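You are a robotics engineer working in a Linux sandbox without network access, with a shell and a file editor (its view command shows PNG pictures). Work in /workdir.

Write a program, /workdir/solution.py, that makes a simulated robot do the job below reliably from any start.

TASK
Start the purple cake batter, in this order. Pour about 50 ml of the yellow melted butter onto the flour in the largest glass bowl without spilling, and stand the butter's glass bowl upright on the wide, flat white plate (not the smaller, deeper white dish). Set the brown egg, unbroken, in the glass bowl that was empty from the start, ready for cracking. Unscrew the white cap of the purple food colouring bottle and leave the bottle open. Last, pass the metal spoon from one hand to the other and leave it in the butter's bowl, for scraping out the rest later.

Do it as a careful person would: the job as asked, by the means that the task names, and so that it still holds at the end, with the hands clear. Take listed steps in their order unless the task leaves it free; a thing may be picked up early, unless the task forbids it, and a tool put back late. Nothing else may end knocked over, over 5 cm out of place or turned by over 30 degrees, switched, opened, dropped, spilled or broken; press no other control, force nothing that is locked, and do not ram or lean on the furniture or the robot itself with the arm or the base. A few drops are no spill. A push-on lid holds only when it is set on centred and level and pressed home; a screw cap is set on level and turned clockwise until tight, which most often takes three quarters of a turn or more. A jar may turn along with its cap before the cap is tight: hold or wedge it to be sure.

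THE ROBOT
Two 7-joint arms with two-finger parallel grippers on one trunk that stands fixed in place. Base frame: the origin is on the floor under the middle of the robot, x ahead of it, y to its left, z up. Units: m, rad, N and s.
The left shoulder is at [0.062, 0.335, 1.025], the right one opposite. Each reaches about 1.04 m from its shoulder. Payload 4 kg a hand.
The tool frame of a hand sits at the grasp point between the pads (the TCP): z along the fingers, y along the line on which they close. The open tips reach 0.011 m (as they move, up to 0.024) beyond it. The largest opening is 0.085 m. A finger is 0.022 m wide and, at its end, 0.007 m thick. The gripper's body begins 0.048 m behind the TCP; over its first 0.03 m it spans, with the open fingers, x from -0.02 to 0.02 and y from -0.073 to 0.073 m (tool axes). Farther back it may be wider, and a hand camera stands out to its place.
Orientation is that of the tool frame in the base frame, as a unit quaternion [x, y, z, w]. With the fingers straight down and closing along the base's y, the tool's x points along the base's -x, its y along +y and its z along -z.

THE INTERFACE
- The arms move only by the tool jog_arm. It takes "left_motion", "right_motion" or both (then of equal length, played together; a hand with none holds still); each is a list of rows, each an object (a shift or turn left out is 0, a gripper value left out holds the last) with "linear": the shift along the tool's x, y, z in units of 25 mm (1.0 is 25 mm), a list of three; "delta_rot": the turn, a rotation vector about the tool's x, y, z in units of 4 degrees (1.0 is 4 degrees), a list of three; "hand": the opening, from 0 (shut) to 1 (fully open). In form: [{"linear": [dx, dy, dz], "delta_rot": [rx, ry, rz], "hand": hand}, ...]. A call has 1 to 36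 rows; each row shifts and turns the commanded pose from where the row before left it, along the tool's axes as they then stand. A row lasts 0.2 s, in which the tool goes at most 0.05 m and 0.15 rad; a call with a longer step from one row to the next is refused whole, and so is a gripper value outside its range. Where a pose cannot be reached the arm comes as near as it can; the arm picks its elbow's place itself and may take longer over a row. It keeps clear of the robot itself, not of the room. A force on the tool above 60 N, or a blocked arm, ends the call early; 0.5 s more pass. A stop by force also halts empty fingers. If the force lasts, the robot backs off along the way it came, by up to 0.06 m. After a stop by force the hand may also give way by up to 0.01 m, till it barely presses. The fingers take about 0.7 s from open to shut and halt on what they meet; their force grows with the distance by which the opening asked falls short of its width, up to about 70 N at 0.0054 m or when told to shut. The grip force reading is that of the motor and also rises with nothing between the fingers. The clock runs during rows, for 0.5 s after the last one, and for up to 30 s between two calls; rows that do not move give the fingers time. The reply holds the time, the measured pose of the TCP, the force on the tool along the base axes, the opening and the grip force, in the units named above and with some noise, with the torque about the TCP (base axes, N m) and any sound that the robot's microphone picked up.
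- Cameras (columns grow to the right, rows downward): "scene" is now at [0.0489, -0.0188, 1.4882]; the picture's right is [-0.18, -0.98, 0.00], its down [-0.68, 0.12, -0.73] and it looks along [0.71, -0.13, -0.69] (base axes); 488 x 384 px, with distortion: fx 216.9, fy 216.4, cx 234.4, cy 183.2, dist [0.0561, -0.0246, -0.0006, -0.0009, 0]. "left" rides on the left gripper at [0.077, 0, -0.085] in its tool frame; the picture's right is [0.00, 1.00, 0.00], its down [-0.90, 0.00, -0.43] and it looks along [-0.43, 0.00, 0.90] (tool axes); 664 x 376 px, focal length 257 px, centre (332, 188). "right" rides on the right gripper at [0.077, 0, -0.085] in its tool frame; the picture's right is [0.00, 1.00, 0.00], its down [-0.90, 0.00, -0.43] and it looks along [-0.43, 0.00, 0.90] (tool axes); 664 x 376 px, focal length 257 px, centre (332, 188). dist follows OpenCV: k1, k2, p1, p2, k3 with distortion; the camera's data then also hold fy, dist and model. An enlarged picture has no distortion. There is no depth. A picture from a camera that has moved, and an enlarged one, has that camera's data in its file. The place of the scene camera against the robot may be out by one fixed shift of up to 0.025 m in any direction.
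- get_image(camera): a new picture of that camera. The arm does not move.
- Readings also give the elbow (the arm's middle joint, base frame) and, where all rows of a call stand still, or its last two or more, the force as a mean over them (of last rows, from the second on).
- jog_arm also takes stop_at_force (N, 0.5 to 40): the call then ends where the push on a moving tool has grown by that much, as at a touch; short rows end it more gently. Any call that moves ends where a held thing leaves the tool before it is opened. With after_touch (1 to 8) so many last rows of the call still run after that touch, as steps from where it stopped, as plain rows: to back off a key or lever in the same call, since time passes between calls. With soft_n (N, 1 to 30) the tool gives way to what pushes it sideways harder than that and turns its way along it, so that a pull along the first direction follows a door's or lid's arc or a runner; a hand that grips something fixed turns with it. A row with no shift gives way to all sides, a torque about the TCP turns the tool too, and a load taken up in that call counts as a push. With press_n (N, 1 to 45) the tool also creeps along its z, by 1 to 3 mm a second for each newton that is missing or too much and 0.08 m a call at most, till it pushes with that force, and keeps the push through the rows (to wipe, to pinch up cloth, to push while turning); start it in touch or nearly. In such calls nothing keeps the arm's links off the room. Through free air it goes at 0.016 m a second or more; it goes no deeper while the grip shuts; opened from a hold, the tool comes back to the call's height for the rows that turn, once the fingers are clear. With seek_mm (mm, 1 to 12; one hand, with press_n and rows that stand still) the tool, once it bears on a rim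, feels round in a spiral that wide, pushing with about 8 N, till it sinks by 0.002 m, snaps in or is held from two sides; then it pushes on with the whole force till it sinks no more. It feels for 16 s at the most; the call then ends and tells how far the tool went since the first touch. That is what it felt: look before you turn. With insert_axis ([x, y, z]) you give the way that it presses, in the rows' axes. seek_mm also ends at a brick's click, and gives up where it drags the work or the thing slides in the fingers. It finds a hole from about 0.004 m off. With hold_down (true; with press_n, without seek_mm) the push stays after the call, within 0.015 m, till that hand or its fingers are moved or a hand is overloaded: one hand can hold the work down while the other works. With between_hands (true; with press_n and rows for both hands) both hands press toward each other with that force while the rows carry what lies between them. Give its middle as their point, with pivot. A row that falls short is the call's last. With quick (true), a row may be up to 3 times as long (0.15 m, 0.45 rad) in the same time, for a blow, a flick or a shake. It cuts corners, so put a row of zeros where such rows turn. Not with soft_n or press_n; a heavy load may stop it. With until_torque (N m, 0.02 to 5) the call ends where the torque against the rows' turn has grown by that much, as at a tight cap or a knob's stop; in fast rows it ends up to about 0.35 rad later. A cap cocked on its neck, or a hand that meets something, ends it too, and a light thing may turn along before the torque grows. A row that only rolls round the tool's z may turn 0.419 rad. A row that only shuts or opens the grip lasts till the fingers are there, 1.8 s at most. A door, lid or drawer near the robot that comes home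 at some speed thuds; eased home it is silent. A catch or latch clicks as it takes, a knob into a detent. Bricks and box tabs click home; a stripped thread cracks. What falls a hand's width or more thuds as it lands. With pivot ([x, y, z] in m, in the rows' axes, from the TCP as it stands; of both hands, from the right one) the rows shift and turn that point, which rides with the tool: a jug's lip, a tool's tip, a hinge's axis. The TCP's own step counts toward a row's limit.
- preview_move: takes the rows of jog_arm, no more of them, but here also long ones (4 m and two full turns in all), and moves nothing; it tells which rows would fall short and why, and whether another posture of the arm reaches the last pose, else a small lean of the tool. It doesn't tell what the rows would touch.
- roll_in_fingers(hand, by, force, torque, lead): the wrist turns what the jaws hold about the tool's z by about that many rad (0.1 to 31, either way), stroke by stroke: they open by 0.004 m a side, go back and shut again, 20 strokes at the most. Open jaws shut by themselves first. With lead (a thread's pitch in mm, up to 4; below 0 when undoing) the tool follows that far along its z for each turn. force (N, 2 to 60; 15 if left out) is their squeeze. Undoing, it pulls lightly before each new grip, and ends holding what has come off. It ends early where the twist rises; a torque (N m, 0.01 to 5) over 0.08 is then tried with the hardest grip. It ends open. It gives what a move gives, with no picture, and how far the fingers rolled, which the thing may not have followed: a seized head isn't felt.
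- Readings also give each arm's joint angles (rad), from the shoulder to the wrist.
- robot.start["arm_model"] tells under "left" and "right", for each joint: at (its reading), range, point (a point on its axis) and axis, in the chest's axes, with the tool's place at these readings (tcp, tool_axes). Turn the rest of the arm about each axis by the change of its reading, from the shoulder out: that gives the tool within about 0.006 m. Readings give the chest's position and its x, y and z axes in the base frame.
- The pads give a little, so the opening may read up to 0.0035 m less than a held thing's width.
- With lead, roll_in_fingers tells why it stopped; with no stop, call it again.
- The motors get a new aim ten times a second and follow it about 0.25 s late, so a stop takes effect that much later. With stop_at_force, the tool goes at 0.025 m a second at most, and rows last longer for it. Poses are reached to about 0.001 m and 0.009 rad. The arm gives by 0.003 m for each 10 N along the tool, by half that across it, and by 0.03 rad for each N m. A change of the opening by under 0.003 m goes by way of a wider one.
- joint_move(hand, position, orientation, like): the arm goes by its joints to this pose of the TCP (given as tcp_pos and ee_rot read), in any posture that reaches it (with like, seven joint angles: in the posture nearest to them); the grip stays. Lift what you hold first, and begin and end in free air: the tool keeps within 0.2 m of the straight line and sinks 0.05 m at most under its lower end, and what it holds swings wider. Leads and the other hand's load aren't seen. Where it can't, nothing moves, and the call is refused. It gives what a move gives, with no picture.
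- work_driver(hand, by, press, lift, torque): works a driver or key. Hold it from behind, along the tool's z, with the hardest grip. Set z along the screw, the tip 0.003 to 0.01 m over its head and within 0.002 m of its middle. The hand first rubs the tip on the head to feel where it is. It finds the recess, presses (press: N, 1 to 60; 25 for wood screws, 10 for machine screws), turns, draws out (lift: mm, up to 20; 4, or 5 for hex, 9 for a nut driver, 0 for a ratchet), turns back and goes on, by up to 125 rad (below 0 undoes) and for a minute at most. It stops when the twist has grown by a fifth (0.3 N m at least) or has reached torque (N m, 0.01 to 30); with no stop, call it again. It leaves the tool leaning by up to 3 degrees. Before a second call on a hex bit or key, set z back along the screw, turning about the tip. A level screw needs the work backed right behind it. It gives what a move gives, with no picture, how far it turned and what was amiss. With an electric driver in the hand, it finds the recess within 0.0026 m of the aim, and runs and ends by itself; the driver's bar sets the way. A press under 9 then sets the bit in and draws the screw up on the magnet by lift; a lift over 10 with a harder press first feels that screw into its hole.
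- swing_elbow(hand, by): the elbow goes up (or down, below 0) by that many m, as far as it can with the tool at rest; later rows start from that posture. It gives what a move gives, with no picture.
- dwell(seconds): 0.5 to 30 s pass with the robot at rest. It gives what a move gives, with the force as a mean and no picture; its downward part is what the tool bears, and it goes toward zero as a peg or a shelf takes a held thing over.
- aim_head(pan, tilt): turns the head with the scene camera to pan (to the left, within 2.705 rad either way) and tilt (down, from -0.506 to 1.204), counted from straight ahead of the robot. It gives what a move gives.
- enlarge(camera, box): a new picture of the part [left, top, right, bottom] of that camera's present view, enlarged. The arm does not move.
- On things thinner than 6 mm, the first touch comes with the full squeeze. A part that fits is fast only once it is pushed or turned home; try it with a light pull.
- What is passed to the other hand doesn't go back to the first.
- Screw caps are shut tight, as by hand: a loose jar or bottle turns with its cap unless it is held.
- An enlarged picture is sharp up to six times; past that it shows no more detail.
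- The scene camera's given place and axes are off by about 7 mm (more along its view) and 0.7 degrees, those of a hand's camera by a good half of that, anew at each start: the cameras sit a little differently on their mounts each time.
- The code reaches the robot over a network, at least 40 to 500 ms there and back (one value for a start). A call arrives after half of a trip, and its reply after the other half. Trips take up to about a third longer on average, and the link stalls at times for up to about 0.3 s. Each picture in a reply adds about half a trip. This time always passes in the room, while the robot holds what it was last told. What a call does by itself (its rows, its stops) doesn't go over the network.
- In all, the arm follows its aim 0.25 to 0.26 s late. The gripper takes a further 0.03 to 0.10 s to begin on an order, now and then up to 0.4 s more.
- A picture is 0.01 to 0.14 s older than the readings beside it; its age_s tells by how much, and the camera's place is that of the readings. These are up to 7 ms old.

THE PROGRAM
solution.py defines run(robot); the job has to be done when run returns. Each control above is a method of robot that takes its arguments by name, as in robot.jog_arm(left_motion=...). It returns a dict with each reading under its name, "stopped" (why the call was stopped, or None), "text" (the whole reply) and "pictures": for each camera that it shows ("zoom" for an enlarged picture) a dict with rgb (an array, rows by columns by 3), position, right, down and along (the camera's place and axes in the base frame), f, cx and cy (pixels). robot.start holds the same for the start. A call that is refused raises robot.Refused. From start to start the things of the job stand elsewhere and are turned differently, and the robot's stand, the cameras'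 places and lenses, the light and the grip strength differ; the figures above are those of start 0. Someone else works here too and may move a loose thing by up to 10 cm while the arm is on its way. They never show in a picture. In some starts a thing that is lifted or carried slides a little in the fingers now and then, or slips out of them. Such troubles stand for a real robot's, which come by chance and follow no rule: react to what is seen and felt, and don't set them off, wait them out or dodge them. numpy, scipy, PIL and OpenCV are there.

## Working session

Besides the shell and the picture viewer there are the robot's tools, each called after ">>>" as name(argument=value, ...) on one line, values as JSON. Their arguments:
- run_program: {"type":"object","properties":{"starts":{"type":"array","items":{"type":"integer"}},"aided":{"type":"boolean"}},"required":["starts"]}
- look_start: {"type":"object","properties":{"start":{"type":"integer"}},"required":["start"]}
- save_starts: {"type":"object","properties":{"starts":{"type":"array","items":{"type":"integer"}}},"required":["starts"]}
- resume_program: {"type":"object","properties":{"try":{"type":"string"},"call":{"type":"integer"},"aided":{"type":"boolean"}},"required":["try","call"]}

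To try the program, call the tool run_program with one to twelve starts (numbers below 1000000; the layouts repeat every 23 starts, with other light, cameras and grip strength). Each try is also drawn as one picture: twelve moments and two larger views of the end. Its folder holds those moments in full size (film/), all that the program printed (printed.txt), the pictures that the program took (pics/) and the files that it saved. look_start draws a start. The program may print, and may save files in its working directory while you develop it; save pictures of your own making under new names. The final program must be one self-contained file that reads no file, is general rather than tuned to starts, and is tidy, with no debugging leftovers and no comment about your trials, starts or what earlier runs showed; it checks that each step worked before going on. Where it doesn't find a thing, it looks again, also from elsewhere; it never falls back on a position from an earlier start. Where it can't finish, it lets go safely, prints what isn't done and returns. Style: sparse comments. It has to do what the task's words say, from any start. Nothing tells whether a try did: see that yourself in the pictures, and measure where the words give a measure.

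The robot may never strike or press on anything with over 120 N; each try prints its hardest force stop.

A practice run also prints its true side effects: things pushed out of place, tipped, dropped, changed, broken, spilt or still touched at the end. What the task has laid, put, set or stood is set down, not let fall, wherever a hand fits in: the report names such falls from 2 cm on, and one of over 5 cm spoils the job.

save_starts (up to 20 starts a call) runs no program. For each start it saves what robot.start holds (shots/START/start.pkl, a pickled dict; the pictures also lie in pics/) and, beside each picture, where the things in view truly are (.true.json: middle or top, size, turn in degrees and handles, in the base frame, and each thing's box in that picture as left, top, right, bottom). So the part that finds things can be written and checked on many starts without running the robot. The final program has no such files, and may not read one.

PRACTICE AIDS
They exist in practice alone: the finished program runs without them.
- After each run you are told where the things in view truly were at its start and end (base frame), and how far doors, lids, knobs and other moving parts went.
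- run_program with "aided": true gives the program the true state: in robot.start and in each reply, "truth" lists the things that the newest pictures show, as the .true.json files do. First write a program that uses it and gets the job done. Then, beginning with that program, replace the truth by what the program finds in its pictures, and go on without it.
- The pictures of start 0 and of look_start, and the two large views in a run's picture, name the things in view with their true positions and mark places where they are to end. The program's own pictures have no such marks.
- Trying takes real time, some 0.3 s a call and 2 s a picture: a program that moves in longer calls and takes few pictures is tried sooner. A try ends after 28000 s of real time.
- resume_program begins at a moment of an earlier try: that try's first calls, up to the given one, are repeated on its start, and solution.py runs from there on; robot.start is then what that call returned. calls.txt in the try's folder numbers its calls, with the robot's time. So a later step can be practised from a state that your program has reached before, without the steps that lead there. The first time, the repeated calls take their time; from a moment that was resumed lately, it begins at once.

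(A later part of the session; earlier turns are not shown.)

```bash
cd /workdir; ls runs | tail -8; ls runs/009_start1 | head -30; cat runs/009_start1/log.txt | cut -c1-220 | tail -90
```

```text
008_start3
008_start5
008_start6
008_start8
009_start0
009_start1
009_start2
009_start3
calls.pkl
calls.txt
film
film.png
log.txt
pics
printed.txt
solution.py
state_give_up.pkl
state_pour_butter.pkl
state_recover.pkl
state_set_egg.pkl
state_stand_bowl.pkl
state_survey.pkl
wall.txt
BUTTER 80.79693935527496
  t=97.5 pic43 note mixing scene True at [0.8016 0.0011 0.8946] yaw 0 tilt 0.0 ERR [ 1.6  0.1 -0.4] true [0.8, 0.001, 0.895] yaw -90.0 tilt 0
PLAN right 21 12 0.46 3
  t=105.5 pic45 note butter right True at [0.8639 0.0248 0.9975] yaw 33 tilt 20.5 ERR [-0.1 -0.2  0.5] true [0.864, 0.025, 0.997] yaw -178.0 tilt 20
  t=105.5 pic46 note mixing scene True at [0.8016 0.0011 0.8946] yaw 0 tilt 0.0 ERR [ 1.6  0.1 -0.4] true [0.8, 0.001, 0.895] yaw -90.0 tilt 0
PLAN right 6 6 0.59 3
  t=125.7 pic52 note butter right True at [ 0.7374 -0.3599  0.9473] yaw 33 tilt 0.2 ERR [0.4 0.1 0.3] true [0.737, -0.36, 0.947] yaw -177.0 tilt 0
GAUGE [ 0.0007  0.0002 -0.0408  0.0419] 74 57
BUTTER 39.77100641015185
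  t=125.7 pic55 note mixing scene True at [0.8017 0.0012 0.8946] yaw 0 tilt 0.0 ERR [ 1.7  0.2 -0.4] true [0.8, 0.001, 0.895] yaw -90.0 tilt 0
PLAN right 21 9 0.7 3
  t=134.4 pic57 note butter right True at [0.8616 0.0285 0.9983] yaw 34 tilt 29.5 ERR [-0.4  0.5  0.3] true [0.862, 0.028, 0.998] yaw -179.0 tilt 29
  t=134.4 pic58 note mixing scene True at [0.8015 0.0011 0.8946] yaw 0 tilt 0.0 ERR [ 1.5  0.1 -0.4] true [0.8, 0.001, 0.895] yaw -90.0 tilt 0
PLAN right 6 6 0.31 3
  t=154.1 pic64 note butter right True at [ 0.7369 -0.3607  0.9486] yaw 33 tilt 0.2 ERR [-0.1  0.3  0.6] true [0.737, -0.361, 0.948] yaw -176.0 tilt 0
GAUGE [ 0.001   0.0002 -0.0423  0.0403] 76 57
BUTTER 30.07481068714111
=== stand_bowl t=154.1 call 66 22:24:05
  t=154.1 pic67 note plate scene True at [ 0.4992 -0.4251  0.8596] yaw 0 tilt 0.0 ERR [ 0.2  0.9 -0.4] true [0.499, -0.426, 0.86] yaw -15.0 tilt 0
PLAN right 11 4 0.0 1
  t=159.7 pic69 note butter right True at [ 0.4989 -0.4274  0.9338] yaw 33 tilt 2.2 ERR [-0.1 -2.4  3.8] true [0.499, -0.425, 0.93] yaw -176.0 tilt 0
  t=159.7 pic70 note plate right True at [ 0.5004 -0.4259  0.8596] yaw 0 tilt 0.0 ERR [ 1.4  0.1 -0.4] true [0.499, -0.426, 0.86] yaw -15.0 tilt 0
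PUT butter (0.0060030018711199765, 0.04095822805820605)
[72 jog] t=164.0 right p=[0.5257, -0.476, 0.9207] q=[-1.115, 0.733, -0.815, 1.62, -0.019, 0.935, 0.96] F=[-0.1, -0.3, -1.5] T=[-0.12, -0.05, 0.03] open=0.0057 gf=70.7 stop=None
[73 jog] t=166.1 right p=[0.5259, -0.4757, 0.9132] q=[-1.11, 0.744, -0.81, 1.628, -0.016, 0.918, 0.963] F=[-0.2, 0.3, -1.5] T=[-0.1, -0.07, -0.01] open=0.0057 gf=71.3 stop=stopped in row 6 (right hand): the force on the 
TOUCH True 0.0042924930972314534 stopped in row 6 (right hand): the force on the tool changed by as much as was asked; the commanded pose now lies on the row's line, as far along as the tool got
[74 grip] t=167.2 right p=[0.526, -0.4758, 0.9135] q=[-1.11, 0.744, -0.81, 1.628, -0.016, 0.918, 0.963] F=[-0.3, 0.5, -0.5] T=[0.03, -0.03, -0.01] open=0.0348 gf=0.0 stop=None
  t=169.2 pic76 note butter right True at [ 0.5004 -0.4227  0.8851] yaw 0 tilt 0.0 ERR [0.4 0.3 0.1] true [0.5, -0.423, 0.885] yaw -176.0 tilt 0
PLAN right 1 1 0.0 1
=== set_egg t=172.7 call 77 22:24:34
[78 grip] t=173.8 left p=[0.3018, 0.5516, 1.1988] q=[-0.7, -0.155, 0.161, 1.553, -0.134, 1.485, 0.56] F=[-0.7, 0.3, -0.1] T=[-0.02, 0.01, 0.01] open=0.0749 gf=0.1 stop=None
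  t=173.8 pic79 note egg scene True at [0.5526 0.2973 0.8776] yaw 0 tilt 0.0 ERR [ 1.6  0.3 -0.4] true [0.551, 0.297, 0.878] yaw -4.0 tilt 0
PLAN left 27 4 0.0 1
  t=178.1 pic81 note egg left True at [0.5526 0.2962 0.8776] yaw 0 tilt 0.0 ERR [ 1.6 -0.8 -0.4] true [0.551, 0.297, 0.878] yaw -4.0 tilt 0
TAKE egg 0.12 True 0.0011 0.002
  t=180.5 pic83 note egg left True at [0.5529 0.296  0.8776] yaw 0 tilt 0.0 ERR [ 1.9 -1.  -0.4] true [0.551, 0.297, 0.878] yaw -4.0 tilt 0
TAKE egg 0.06 True 0.0003 0.0
[84 jog] t=184.4 left p=[0.5518, 0.2959, 0.8849] q=[-0.117, 0.529, -0.264, 1.749, 0.197, 0.737, -0.159] F=[0.1, 0.0, 0.1] T=[-0.02, -0.02, 0.03] open=0.0749 gf=0.1 stop=None
  t=184.4 pic85 note egg left True at [0.5463 0.2971 0.8711] yaw 0 tilt 90.0 ERR [-4.7  0.1 -6.9] true [0.551, 0.297, 0.878] yaw -4.0 tilt 0
TAKE egg 0 True 0.0072 0.058
  t=187.4 pic87 note egg left True at [0.5527 0.2963 0.8776] yaw 0 tilt 0.0 ERR [ 1.7 -0.7 -0.4] true [0.551, 0.297, 0.878] yaw -4.0 tilt 0
PLAN left 27 4 0.0 1
  t=189.7 pic89 note egg left True at [0.5527 0.2961 0.8776] yaw 0 tilt 0.0 ERR [ 1.7 -0.9 -0.4] true [0.551, 0.297, 0.878] yaw -4.0 tilt 0
TAKE egg 0.12 True 0.0002 0.0
  t=192.4 pic91 note egg left True at [0.553  0.2963 0.8776] yaw 0 tilt 0.0 ERR [ 2.  -0.7 -0.4] true [0.551, 0.297, 0.878] yaw -4.0 tilt 0
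TAKE egg 0.06 True 0.0003 0.0
[92 jog] t=196.0 left p=[0.5508, 0.2967, 0.885] q=[-0.124, 0.529, -0.276, 1.751, 0.211, 0.74, -0.175] F=[-0.7, -0.1, 0.2] T=[0.03, 0.02, 0.01] open=0.0749 gf=0.2 stop=None
  t=196.0 pic93 note egg left True at [0.5532 0.2959 0.8776] yaw 0 tilt 0.0 ERR [ 2.2 -1.1 -0.4] true [0.551, 0.297, 0.878] yaw -4.0 tilt 0
TAKE egg 0 True 0.0004 0.001
[94 grip] t=198.2 left p=[0.5511, 0.2967, 0.8854] q=[-0.124, 0.529, -0.276, 1.751, 0.211, 0.738, -0.175] F=[0.7, -0.2, 0.3] T=[0.01, 0.0, -0.03] open=0.0429 gf=13.2 stop=None
  t=199.9 pic96 note empty scene False true [0.745, 0.395, 0.88] yaw -94.0 tilt 0
  t=199.9 pic97 note empty left False true [0.745, 0.395, 0.88] yaw -94.0 tilt 0
  t=199.9 pic100 note empty scene True at [0.9735 0.117  0.8796] yaw 0 tilt 0.0 ERR [ 228.5 -278.    -0.4] true [0.745, 0.395, 0.88] yaw -94.0 tilt 0
PLAN left 11 11 inf None
Trying to set the egg in the empty bowl: the left hand finds no way
=== recover t=199.9 call 100 22:25:20
[101 grip] t=206.0 right p=[0.3011, -0.5494, 1.2003] q=[-1.735, -0.178, -0.632, 1.525, -0.316, 1.548, 0.766] F=[0.2, -0.2, 0.2] T=[0.0, 0.01, 0.02] open=0.0598 gf=0.0 stop=None
=== set_egg t=206.0 call 101 22:25:25
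  t=206.0 pic102 note empty scene False true [0.745, 0.395, 0.88] yaw -94.0 tilt 0
  t=206.0 pic103 note empty left False true [0.745, 0.395, 0.88] yaw -94.0 tilt 0
  t=206.0 pic106 note empty scene True at [0.9734 0.117  0.8796] yaw 0 tilt 0.0 ERR [ 228.4 -278.    -0.4] true [0.745, 0.395, 0.88] yaw -94.0 tilt 0
PLAN left 11 11 inf None
Trying to set the egg in the empty bowl: the left hand finds no way
=== recover t=206.0 call 106 22:25:33
[107 grip] t=211.7 right p=[0.3011, -0.5494, 1.2004] q=[-1.735, -0.178, -0.632, 1.525, -0.316, 1.548, 0.766] F=[-0.2, -0.2, -0.6] T=[0.04, 0.01, 0.01] open=0.0849 gf=0.0 stop=None
=== set_egg t=211.7 call 107 22:25:39
  t=211.7 pic108 note empty scene False true [0.745, 0.395, 0.88] yaw -94.0 tilt 0
  t=211.7 pic109 note empty left False true [0.745, 0.395, 0.88] yaw -94.0 tilt 0
  t=211.7 pic112 note empty scene True at [0.9733 0.117  0.8796] yaw 0 tilt 0.0 ERR [ 228.3 -278.    -0.4] true [0.745, 0.395, 0.88] yaw -94.0 tilt 0
PLAN left 11 11 inf None
Trying to set the egg in the empty bowl: the left hand finds no way
=== recover t=211.7 call 112 22:25:47
[113 grip] t=217.2 right p=[0.3011, -0.5494, 1.2003] q=[-1.735, -0.178, -0.632, 1.525, -0.316, 1.548, 0.766] F=[0.4, -0.3, -0.7] T=[-0.05, -0.01, -0.01] open=0.0849 gf=0.0 stop=None
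=== set_egg t=217.2 call 113 22:25:52
  t=217.2 pic114 note empty scene False true [0.745, 0.395, 0.88] yaw -94.0 tilt 0
  t=217.2 pic115 note empty left False true [0.745, 0.395, 0.88] yaw -94.0 tilt 0
  t=217.2 pic118 note empty scene True at [0.9735 0.117  0.8796] yaw 0 tilt 0.0 ERR [ 228.5 -278.    -0.4] true [0.745, 0.395, 0.88] yaw -94.0 tilt 0
PLAN left 11 11 inf None
Trying to set the egg in the empty bowl: the left hand finds no way
=== recover t=217.2 call 118 22:26:01
[119 grip] t=222.9 right p=[0.3011, -0.5494, 1.2003] q=[-1.735, -0.178, -0.632, 1.525, -0.316, 1.548, 0.766] F=[1.1, -0.1, -1.1] T=[-0.02, -0.02, 0.04] open=0.0849 gf=0.2 stop=None
=== give_up t=222.9 call 119 22:26:06
PLAN left 8 4 0.37 1
PUT egg (0.0, 0.0)
[121 jog] t=227.2 left p=[0.5506, 0.2964, 0.8971] q=[-0.124, 0.51, -0.274, 1.737, 0.197, 0.771, -0.162] F=[-0.1, -0.7, -1.6] T=[-0.01, 0.02, -0.02] open=0.0429 gf=13.6 stop=None
[122 jog] t=229.7 left p=[0.5508, 0.2963, 0.8854] q=[-0.119, 0.527, -0.267, 1.752, 0.204, 0.738, -0.169] F=[-0.5, 0.9, 0.1] T=[0.01, 0.0, 0.01] open=0.0429 gf=13.2 stop=stopped in row 9 (left hand): the force on the tool
TOUCH True -0.000500000000000056 stopped in row 9 (left hand): the force on the tool changed by as much as was asked; the commanded pose now lies on the row's line, as far along as the tool got
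[123 grip] t=231.0 left p=[0.5514, 0.2964, 0.8852] q=[-0.117, 0.529, -0.267, 1.749, 0.204, 0.74, -0.169] F=[-0.6, 1.1, 0.3] T=[0.01, -0.01, -0.01] open=0.068 gf=0.0 stop=None
PLAN left 1 1 1.92 1
Not done: set the egg in the empty bowl; open the bottle; put the cap down; pass the spoon; leave the spoon in the butter's bowl
```

```bash
cd /workdir; wc -l dev/src/*.py; cat dev/src/f_job.py
```

```text
  224 dev/src/a_geom.py
   98 dev/src/b_rig.py
  249 dev/src/c_view.py
  305 dev/src/d_things.py
  236 dev/src/e_bench.py
  565 dev/src/f_job.py
 1677 total


# ---------------------------------------------------------------- handling

def nearest(poses, pose):
    return min(poses, key=lambda other: np.dot(other.gap(pose), (1, 0.3)))


class Hands:
    """Finding, taking and setting down."""

    def __init__(self, robot):
        self.rig = Rig(robot)
        self.bench = Bench(self.rig)
        self.planner = Planner(self.rig, self.bench)

    def free_hands(self):
        return [hand for hand in HANDS if not self.bench.load(hand)]

    def nearer(self, name):
        return "left" if self.bench.pose(name).p[1] > 0 else "right"

    def aim(self, hand, point, distance, roll=0.0):
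        """Points the hand's camera at a point from above."""
        away = self.rig.away(hand, point)
        leans = [(abs(lean - 0.4), downward(away, lean) @ turn(roll * Z)) for lean in (0.1, 0.4, 0.6, 0.8)]
        self.planner.go(hand, [(cost, [Pose(point, R).backed(distance)]) for cost, R in leans])

    def find(self, name, *cameras):
        """Looks for a thing where it was, then all over, then from elsewhere."""
        bench = self.bench
        if bench.locate(name, *cameras):
            return
        if name not in bench.held:
            for hand in self.free_hands():
                self.planner.park(hand)
            if bench.note(name, bench.scan()):
                return
            for hand in self.free_hands():
                for x, y in ((0.45, 0.1), (0.7, 0.1), (0.7, 0.4), (0.45, 0.45)):
                    self.aim(hand, np.array([x, y * SIDE[hand], bench.table]), 0.28)
                    found = bench.note(name, [bench.view(hand)])
                    if found:
                        break
                self.planner.park(hand)
                if found:
                    return
        raise Trouble(f"the {name} is not to be seen")

    def survey(self):
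        """Measures the cameras' offsets on the bowls' rims, then finds all things."""
        rig, bench = self.rig, self.bench

        def rims(views, slack, near=None):
            found = [(view, name, find_rim(view, name, bench.table, near and near[name], slack))
                     for view in views for name in near or RIMS]
            return [(view, name, *rim) for view, name, rim in found if rim]

        def places(sightings):
            return {name: centre for _, name, centre, _ in sorted(sightings, key=lambda s: len(s[3]))}

        for hand in HANDS:
            self.planner.park(hand)
        rig.call("aim_head", pan=0, tilt=0.85)
        before = places(rims(bench.scan(), 0.04))
        for _ in range(3):
            if not before:
                raise Trouble("no bowl is to be seen")
            sightings = []
            for hand in HANDS:
                target = max(before.values(), key=lambda p: SIDE[hand] * p[1])
                for distance, roll in ((0.3, 0), (0.15, 1.3), (0.19, -1.3)):
                    self.aim(hand, at_height(target, bench.table + 0.06), distance, roll)
                    sightings += rims([bench.view(hand)], 0.016, before)
                self.planner.park(hand)
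            views = bench.scan()
            sightings += rims(views, 0.04)
            after = places(s for s in sightings if s[0].name == "scene")
            still = {name for name in after if name in before and norm((after[name] - before[name])[:2]) < 0.012}
            before = after
            if len(still) == len(after):
                break
        bench.table, bench.mounts = calibrate([s for s in sightings if s[1] in still and norm((s[2] - after[s[1]])[:2]) < 0.08])
        views = [View(view.picture, bench.mounts.get("scene"), view.name, view.spheres) for view in views]
        for name in ("plate", *RIMS, "egg", "bottle", "spoon"):
            if not bench.note(name, views):
                self.find(name)
        bench.map_table(views)

    def take(self, hand, name, grasps, width, shut=0.0, camera=None, hover=0.12):
        """Closes the hand on a thing, following it when it is moved; grasps(pose) gives (preference, tool pose)."""
        rig, bench = self.rig, self.bench
        camera = camera or hand
        rig.grip(hand, width)
        for attempt in range(5):
            self.find(name, *((camera, "scene") if attempt else ("scene", camera)))
            options = [(cost, [grasp.backed(hover), grasp]) for cost, grasp in grasps(bench.pose(name))]
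            start, grasp = self.planner.go(hand, options, [name])
            for here, there in ((hover, 0.06), (0.06, 0), (0, None)):
                seen = bench.locate(name, camera)
                planned, grasp = grasp, nearest([g for _, g in grasps(bench.pose(name))], grasp)
                shift, twist = planned.gap(grasp)
                print("TAKE", name, here, seen, round(shift, 4), round(twist, 3))
                if there is None:
                    if shift < 0.007 and twist < 0.15:
                        rig.grip(hand, shut)
                        return
                elif shift > 0.025 or twist > 0.3 or not (seen or bench.locate(name, "scene")):
                    break
                elif there:
                    rig.move(hand, grasp.backed(here), grasp.backed(there), speed=0.1)
                else:
                    if shift > 0.002:
                        rig.move(hand, grasp.backed(here), speed=0.05)
                    if rig.feel(hand, grasp, 4, speed=0.025):
                        break
            rig.move(hand, rig.pose(hand).backed(max(0, (rig.pose(hand).p - start.p) @ start.R[:, 2])), speed=0.1)
        raise Trouble(f"the {name} could not be taken")

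    def lift(self, hand, name, height):
        rig = self.rig
        if not rig.gripping(hand):
            raise Trouble(f"the fingers missed the {name}")
        self.bench.pick_up(hand, name)
        rig.move(hand, rig.pose(hand).shifted(height * Z), speed=0.08, ease=2)

    def check_load(self, hand):
        """Makes sure that the hand still holds its thing, and sees how, where that matters."""
        name = self.bench.load(hand)
        if name == "spoon":
            held = self.bench.locate(name, "scene", hand) or self.rig.gripping(hand)
        else:
            held = self.rig.gripping(hand)
            if held and name == "butter":
                self.bench.locate(name, hand, hand)
        if not held:
            raise Trouble(f"the {name} slipped out")

    def set_down(self, hand, target, places, rise, width):
        """Lowers the held thing by touch and lets go; places() gives (preference, its pose) on or in the target."""
        rig, bench = self.rig, self.bench
        name = bench.load(hand)

        def tools():
            return [(cost, place @ bench.held[name][1].inverse()) for cost, place in places()]

        for attempt in range(4):
            if target:
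                self.find(target, *((hand, "scene") if attempt else ("scene", hand)))
            options = [(cost, [tool.shifted(rise * Z), tool.shifted(0.012 * Z)]) for cost, tool in tools()]
            planned = self.planner.go(hand, options, [target, "plate"])[1].shifted(-0.012 * Z)
            self.check_load(hand)
            if target and not bench.locate(target, hand, "scene"):
                continue
            down = nearest([tool for _, tool in tools()], planned)
            print("PUT", name, down.gap(planned))
            if down.gap(planned)[0] > 0.03:
                continue
            if down.gap(planned)[0] > 0.002 or down.gap(planned)[1] > 0.02:
                rig.move(hand, down.shifted(rise * Z), speed=0.06, spin=0.3)
            touched = rig.feel(hand, down.shifted(0.012 * Z), 2, speed=0.025) or rig.feel(hand, down.shifted(-0.015 * Z), 2, speed=0.009)
            print("TOUCH", touched, rig.pose(hand).p[2] - down.p[2], rig.state["stopped"])
            if touched and rig.pose(hand).p[2] < down.p[2] + 0.025:
                self.let_go(hand, width)
                return
            rig.move(hand, down.shifted(rise * Z), speed=0.06)
        raise Trouble(f"the {name} could not be set down")

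    def let_go(self, hand, width, back=0.08):
        rig, name = self.rig, self.bench.load(hand)
        if name:
            self.bench.put_down(name)
        rig.grip(hand, width)
        rig.glide(hand, rig.pose(hand).backed(back), speed=0.08)

    def free_spots(self, name, near, room):
        """Upright poses on bare table round a point, the nearest preferred."""
        bench = self.bench
        others = np.vstack([bench.clutter, *bench.solids([name])])
        spots = []
        for distance in (0, 0.07, 0.1, 0.14, 0.19):
            for point in circle(at_height(near, bench.table), distance, count=12 if distance else 1):
                free = clearance(np.array([[*point + 0.01 * Z, 0]]), others)
                if free > room and distance_outside(point[None, :2], bench.edge)[0] < -room:
                    spots.append((4 * distance + shortfall(free, room + 0.06) * 4, point))
        return sorted(spots, key=lambda s: s[0])[:8]


# ---------------------------------------------------------------- the job

POUR_ML = 50
THREAD_PITCH = 0.003
UPRIGHT_REACH = 0.645
SPOON_SLOPE = deg(30)


class Job(Hands):

    def __init__(self, robot):
        super().__init__(robot)
        self.butter_at_first = None
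        self.turner = self.bottle_home = self.taker = None

    # The butter

    def hold_bowl(self):
        """Pinches the rim on the hand's own side, with the pads flat on the wall."""
        rig, bench = self.rig, self.bench
        if "butter" in bench.held:
            return bench.held["butter"][0]
        hand = self.nearer("butter")
        radius, height = RIMS["butter"]
        far = norm((bench.pose("mixing").p - rig.chain[hand].shoulder)[:2])
        lean = float(np.interp(far, (0.75, 0.9), (deg(15), deg(38))))

        def grasps(bowl):
            for swing, side in itertools.product(np.arange(-1.2, 1.3, 0.3), (SIDE[hand], -SIDE[hand])):
                yaw = rig.away(hand, bowl.p) + swing
                R = turn(-side * deg(14) * heading(yaw)) @ downward(yaw, lean)
                rim = bowl.p + (height + 0.002) * Z + radius * heading(yaw + side * np.pi / 2)
                yield 0.5 * abs(swing) + (side != SIDE[hand]), Pose(rim, R)

        self.take(hand, "butter", grasps, 0.035)
        if rig.gripping(hand):
            bench.locate("butter", hand)
        self.lift(hand, "butter", 0.05)
        return hand

    def bowl_facing(self, hand, point, yaw):
        """The level pose of the held bowl with its foot at this point and the hand's camera toward yaw."""
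        bowl = self.bench.held["butter"][1]
        return upright(point, point[2], yaw - bearing(bowl.R.T @ X))

    def butter_left(self, hand):
        bench = self.bench
        for attempt in range(3):
            self.check_load(hand)
            bowl = bench.pose("butter")
            if attempt or angle_between(bowl.R[:, 2], Z) > deg(2.5):
                level = self.bowl_facing(hand, bowl.p + 0.015 * attempt * Z, bearing(self.rig.pose(hand).R[:, 0]) + 0.2 * attempt)
                self.rig.move(hand, level @ bench.held["butter"][1].inverse(), speed=0.06, spin=0.3)
                self.check_load(hand)
            bowl = bench.pose("butter")
            ml = gauge_butter(bench.view(hand, "butter", bowl.p + 0.015 * Z, 0.06), bowl)
            print("BUTTER", ml)
            if ml is not None:
                return ml
        raise Trouble("the butter's level is not to be seen")

    def tip(self, hand, tilt, safe):
        """Tilts the bowl toward the hand over the flour and back; up to the safe tilt nothing runs out."""
        rig, bench = self.rig, self.bench
        radius, height = RIMS["butter"]

        def tilted(yaw, short, angle):
            mixing = bench.pose("mixing").p
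            under_lip = max(0.012, height * np.cos(angle) - 0.028 * np.sin(angle))
            lip = mixing + (RIMS["mixing"][1] + 0.02 + under_lip) * Z - short * heading(yaw)
            level = self.bowl_facing(hand, lip + radius * heading(yaw) - height * Z, yaw)
            return level.turned(-angle * heading(yaw + np.pi / 2), lip) @ bench.held["butter"][1].inverse()

        for _ in range(4):
            self.find("mixing", "scene", hand)
            mixing = bench.pose("mixing")
            ways = {(rig.away(hand, mixing.p) + swing, short): 0.4 * abs(swing + 0.2 * SIDE[hand]) + 25 * short
                    for swing in np.arange(-0.9, 1, 0.3) for short in (0, 0.015, 0.03)}
            options = [(cost, [tilted(*way, a) for a in np.linspace(safe, tilt, 3)]) for way, cost in ways.items()]
            chosen = self.planner.go(hand, options, ["mixing"])
            way = next(way for way, (_, poses) in zip(ways, options) if poses is chosen)
            self.check_load(hand)
            if bench.locate("mixing", "scene", hand) and mixing.gap(bench.pose("mixing"))[0] < 0.025:
                break
        else:
            raise Trouble("the mixing bowl does not stay in sight")
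        path = [tilted(*way, a) for a in np.linspace(safe, tilt, 6)]
        try:
            rig.move(hand, *path, speed=0.05, spin=0.17)
            rig.wait(4)
        finally:
            rig.glide(hand, *path[::-1], speed=0.08, spin=0.35)
        rig.wait(0.7)

    def pour_butter(self):
        bench = self.bench
        hand = self.hold_bowl()
        rest = bench.pose("butter").p
        left = self.butter_left(hand)
        self.butter_at_first = self.butter_at_first or left
        wanted = self.butter_at_first - POUR_ML
        tilt = tilt_that_leaves(wanted)
        for _ in range(4):
            if left < wanted + 5:
                return
            self.tip(hand, tilt, tilt_that_leaves(left) - deg(17))
            yaw = bearing(self.rig.pose(hand).R[:, 0])
            levels = [(abs(swing) + 8 * rise, self.bowl_facing(hand, rest + rise * Z, yaw + swing))
                      for swing in (0, -0.4, 0.4) for rise in (0.02, 0.06)]
            self.planner.go(hand, [(cost, [bowl @ bench.held["butter"][1].inverse()]) for cost, bowl in levels])
            left = self.butter_left(hand)
            tilt += tilt_that_leaves(wanted) - tilt_that_leaves(left)
        if left > wanted + 8:
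            raise Trouble("too little butter has run out")

    def stand_bowl(self):
        rig, bench = self.rig, self.bench
        hand = self.hold_bowl()
        yaw = bearing(rig.pose(hand).R[:, 0])

        def places():
            return [(0.4 * abs(swing), self.bowl_facing(hand, bench.pose("plate").p + PLATE_FLOOR * Z, yaw + swing))
                    for swing in np.arange(-1.5, 1.6, 0.3)]

        self.set_down(hand, "plate", places, 0.045, 0.035)
        self.find("butter", hand, "scene")
        if not bench.stands_in(bench.pose("butter").p, "plate", 0.035):
            raise Trouble("the butter's bowl does not stand on the plate")
        self.planner.park(hand)

    # The egg

    def egg_in_bowl(self, *cameras):
        self.find("empty", *cameras)
        self.find("egg", *cameras)
        return self.bench.stands_in(self.bench.pose("egg").p, "empty", 0.055)

    def set_egg(self):
        rig, bench = self.rig, self.bench
        hand = self.nearer("empty")

        def grasps(egg):
            away, standing = rig.away(hand, egg.p), egg.R[2, 2] > 0.9
            yaws = away + np.arange(-1.8, 1.9, 0.45) if standing else bearing(egg.R[:, 2]) + np.array([0, np.pi])
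            for yaw, lean in itertools.product(yaws, (0.15, 0.4, 0.6)):
                R = turn(-lean * heading(away + np.pi / 2)) @ downward(yaw) if standing else downward(yaw, lean)
                yield 0.3 * abs(wrap(yaw - away)) + 3 * (lean - 0.15), Pose(egg.p, R).backed(0.0085)

        def places():
            egg = bench.pose("egg")
            rise = EGG_WIDTH / 2 + abs(egg.R[2, 2]) * (EGG_LENGTH - EGG_WIDTH - 0.004) / 2
            return [(0.3 * abs(swing), Pose(bench.pose("empty").p + (BOWL_FLOOR + rise) * Z, turn(swing * Z) @ egg.R))
                    for swing in np.arange(-2.0, 2.1, 0.4)]

        if "egg" not in bench.held:
            if self.planner.scatter and self.egg_in_bowl("scene", hand):
                return
            self.take(hand, "egg", grasps, 0.075, EGG_WIDTH - 0.003)
            self.lift(hand, "egg", 0.04)
        self.set_down(hand, "empty", places, RIMS["empty"][1] + 0.022, EGG_WIDTH + 0.012)
        rig.grip(hand, FULL_OPENING)
        if not self.egg_in_bowl(hand, "scene"):
            raise Trouble("the egg is not in its bowl")
        self.planner.park(hand)

    # The bottle

    def hold_bottle(self, hand):
        """Grips the standing bottle from the hand's own side."""
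        rig, bench = self.rig, self.bench

        def grasps(bottle):
            for swing in deg(np.arange(10, 121, 10)):
                for cost, lean, height in ((0, 78, 0.051), (0.6, 74, 0.047)):
                    R = downward(-SIDE[hand] * swing, deg(lean))
                    yield cost + 0.8 * abs(swing - deg(60)), Pose(bottle.p + height * Z, R).backed(0.01)

        self.take(hand, "bottle", grasps, 0.07, hover=0.1)
        if not rig.gripping(hand):
            raise Trouble("the fingers missed the bottle")
        tool = rig.pose(hand)
        bench.at["bottle"] = bench.at["bottle"].shifted(-(tool.inverse() @ bench.at["bottle"]).p[1] * tool.R[:, 1])

    def shift_bottle(self, hand, shifts):
        tool = self.rig.pose(hand)
        self.lift(hand, "bottle", 0.005)
        options = [(cost, [tool.shifted(shift + 0.005 * Z), tool.shifted(shift)]) for cost, shift in shifts]
        self.rig.move(hand, self.planner.go(hand, options)[1], speed=0.02)
        self.bench.put_down("bottle")

    def unscrew(self, hand):
        """Turns the cap stroke by stroke till a light pull takes it off."""
        rig, bench = self.rig, self.bench
        cap = bench.pose("bottle").p + CAP_FOOT * Z
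        along = bearing(rig.pose(OTHER[hand]).R[:, 2])
        options = []
        for flip, swing, stroke in itertools.product((0, np.pi), (0, -0.2, 0.2), deg(np.array([100, 70]))):
            yaws = along + flip + swing + np.linspace(-stroke / 2, stroke / 2, 5)
            arc = [Pose(cap + 0.0245 * Z, downward(yaw)) for yaw in yaws]
            options.append((2 * abs(swing) - 2 * stroke, [arc[0].shifted(0.032 * Z), *arc, arc[-1].shifted(0.032 * Z)]))
        rig.grip(hand, 0.04)
        arc = self.planner.go(hand, options, ["bottle"])[1:-1]
        stroke = arc[0].gap(arc[-1])[1]
        if rig.feel(hand, arc[0], 4, speed=0.025):
            raise Trouble("the fingers met the cap")
        for count in range(10):
            turns = (count + np.linspace(0, 1, len(arc))) * stroke / (2 * np.pi)
            path = [pose.shifted(min(t, 1) * THREAD_PITCH * Z) for pose, t in zip(arc, turns)]
            if count:
                rig.move(hand, *[pose.raised_to(path[0].p[2]) for pose in arc[::-1]])
            rig.grip(hand, 0)
            if not rig.gripping(hand):
                raise Trouble("the fingers missed the cap")
            rig.move(hand, *path[1:], spin=0.55)
            if turns[-1] > 0.5 and not rig.feel(hand, path[-1].shifted(0.012 * Z), 5):
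                bench.held["cap"] = (hand, arc[-1].inverse() @ upright(cap, cap[2]))
                rig.move(hand, arc[-1].shifted(0.032 * Z), speed=0.06)
                return
            rig.grip(hand, 0.038)
        raise Trouble("the cap does not come off")

    def open_bottle(self):
        rig, bench = self.rig, self.bench
        self.find("bottle", "scene")
        self.turner = turner = self.nearer("bottle")
        self.planner.park(turner)
        self.hold_bottle(OTHER[turner])
        self.bottle_home = bottle = bench.pose("bottle").p
        beyond = norm((bottle - rig.chain[turner].shoulder)[:2]) - UPRIGHT_REACH
        if beyond > 0:
            away = rig.away(turner, bottle)
            shifts = [(abs(a), -(beyond + 0.015) / np.cos(a) * heading(away + a)) for a in (0, -0.4, 0.4, -0.8, 0.8)]
            self.shift_bottle(OTHER[turner], shifts)
        self.unscrew(turner)
        if whiteness(bench.view(OTHER[turner]), bench.pose("bottle").p + (CAP_FOOT + 0.003) * Z) > 0.5:
            raise Trouble("the cap is still on the bottle")
        bench.capped = False

    def lay_cap(self):
        rig, bench, turner = self.rig, self.bench, self.turner
        holder = OTHER[turner]
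        if "cap" in bench.held:
            spots = self.free_spots("cap", self.bottle_home, 0.05)
            cap = bench.pose("cap")
            places = [(cost + 0.3 * abs(swing), Pose(spot, turn(swing * Z) @ cap.R)) for cost, spot in spots for swing in (0, -0.9, -1.7)]
            self.set_down(turner, None, lambda: places, 0.04, 0.045)
        self.planner.park(turner)
        if rig.gripping(holder):
            way_back = self.bottle_home - bench.pose("bottle").p
            if norm(way_back) > 0.025:
                self.shift_bottle(holder, [(0, way_back)])
            self.let_go(holder, 0.07)
        self.find("bottle", holder, "scene")
        self.planner.park(holder)

    # The spoon

    def hold_spoon(self, hand, along):
        rig = self.rig

        def grasps(spoon):
            for flip, lean in itertools.product((0, np.pi), (0, -0.25, 0.25)):
                R = downward(bearing(spoon.R[:, 0]) + flip, lean)
                touch = spoon.apply(spoon_edge([along])[0] * [1, 0, 1])
                yield 0.2 * flip + 4 * abs(lean), Pose(touch, R).backed(0.027 + 0.011 * abs(lean) - touch[2] + spoon.p[2])

        self.take(hand, "spoon", grasps, 0.035)
        self.lift(hand, "spoon", 0.04)

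    @staticmethod
    def end_grasps(spoon):
        """From behind the handle's end, with the pads on its flat faces."""
        return [(0, spoon @ Pose(np.array([-0.075, 0, 0.0035]), axes(X + 0.11 * Z, side * Y))) for side in (1, -1)]

    def pass_spoon(self):
        rig, bench = self.rig, self.bench
        taker = self.nearer("butter")
        giver = OTHER[taker]
        if "spoon" not in bench.held:
            self.hold_spoon(giver, 0.01)
        rig.grip(taker, 0.045)
        options = []
        for x, y, rise, yaw in itertools.product((0.44, 0.52), (0.0, 0.1), (0.08, 0.13, 0.18), deg(np.array([90, 65]))):
            spoon = Pose(np.array([x, SIDE[giver] * y, bench.table + rise]), turn(SIDE[giver] * yaw * Z) @ turn(deg(25) * Y))
            reach = min(self.planner.own_cost(taker, [g.backed(0.1), g], ["spoon", giver])[0] for _, g in self.end_grasps(spoon))
            options.append((reach + 8 * rise + 2 * y + 0.5 * (np.pi / 2 - yaw), [spoon @ bench.held["spoon"][1].inverse()]))
        self.planner.go(giver, options)
        self.take(taker, "spoon", self.end_grasps, 0.045, camera="scene", hover=0.1)
        gripped = rig.pose(taker)
        holds = rig.feel(taker, gripped.backed(0.012), 2.5)
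        rig.move(taker, gripped, speed=0.03)
        if not holds:
            raise Trouble("the other hand missed the spoon")
        bench.pick_up(taker, "spoon")
        self.taker = taker
        self.let_go(giver, 0.035, back=0.06)
        self.planner.park(giver)

    def leave_spoon(self):
        rig, bench, hand = self.rig, self.bench, self.taker

        def places():
            bowl = bench.pose("butter").p
            for yaw in -SIDE[hand] * deg(np.arange(-60, 121, 15)):
                R = turn(yaw * Z) @ turn(SPOON_SLOPE * Y)
                yield 0.5 * abs(yaw + SIDE[hand] * deg(65)), Pose(bowl + 0.016 * heading(yaw) + 0.005 * Z - R @ [0.08, 0, 0.001], R)

        if "spoon" not in bench.held:
            self.hold_spoon(hand, -0.05)
        self.check_load(hand)
        self.set_down(hand, "butter", places, RIMS["butter"][1] + 0.02, 0.045)
        self.planner.park(hand)
        bowl, spoon = bench.pose("butter").p, bench.pose("spoon")
        view = bench.view("scene", point=spoon.p, half=0.14)
        frame = Pose(bowl, axes(spoon.R[:, 0], spoon.R[:, 1]))
        rests = [spoon.turned(-a * spoon.R[:, 1], bowl) for a in (0, 0.06, 0.12)]
        if not any(match_spoon(view, rest, frame, (0.015, 0.021, 0.45)) for rest in rests):
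            raise Trouble("the spoon is not in the butter's bowl")

    # The whole

    def recover(self):
        """Forgets what has slipped out, and draws empty hands back."""
        rig, bench = self.rig, self.bench
        for hand in HANDS:
            name = bench.load(hand)
            if name:
                try:
                    self.check_load(hand)
                    continue
                except Trouble:
                    bench.put_down(name)
                    bench.at[name] = upright(bench.at[name].p, bench.table)
            rig.grip(hand, min(rig.opening(hand) + 0.025, FULL_OPENING))
            if rig.pose(hand).p[2] < bench.table + 0.16:
                rig.glide(hand, rig.pose(hand).backed(0.07), speed=0.08)

    def give_up(self):
        """Sets down what the hands still hold and draws them clear."""
        bench = self.bench
        for hand in HANDS:
            name = bench.load(hand)
            try:
                if name:
                    pose = self.bowl_facing(hand, bench.pose(name).p, bearing(self.rig.pose(hand).R[:, 0])) if name == "butter" else bench.pose(name)
                    solid = pose.place(SOLIDS[name])
                    depth = pose.p[2] - np.min(solid[:, 2] - solid[:, 3])
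                    spots = self.free_spots(name, pose.p, 0.07)
                    self.set_down(hand, None, lambda: [(cost, Pose(spot + depth * Z, pose.R)) for cost, spot in spots], 0.06,
                                  self.rig.opening(hand) + 0.025)
                self.planner.park(hand)
            except Trouble as trouble:
                print(f"The {hand} hand could not be cleared: {trouble}")

    def do(self):
        steps = [("find the things", self.survey), ("pour the butter", self.pour_butter),
                 ("stand its bowl on the plate", self.stand_bowl), ("set the egg in the empty bowl", self.set_egg),
                 ("open the bottle", self.open_bottle), ("put the cap down", self.lay_cap),
                 ("pass the spoon", self.pass_spoon), ("leave the spoon in the butter's bowl", self.leave_spoon)]
        for done, (title, step) in enumerate(steps):
            for attempt in range(4):
                self.planner.scatter = 0.7 * attempt
                try:
                    step()
                    break
                except Trouble as trouble:
                    print(f"Trying to {title}: {trouble}")
                    self.recover()
            else:
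                self.give_up()
                print("Not done:", "; ".join(title for title, _ in steps[done:]))
                return
        print("All done.")


def run(robot):
    Job(robot).do()
```

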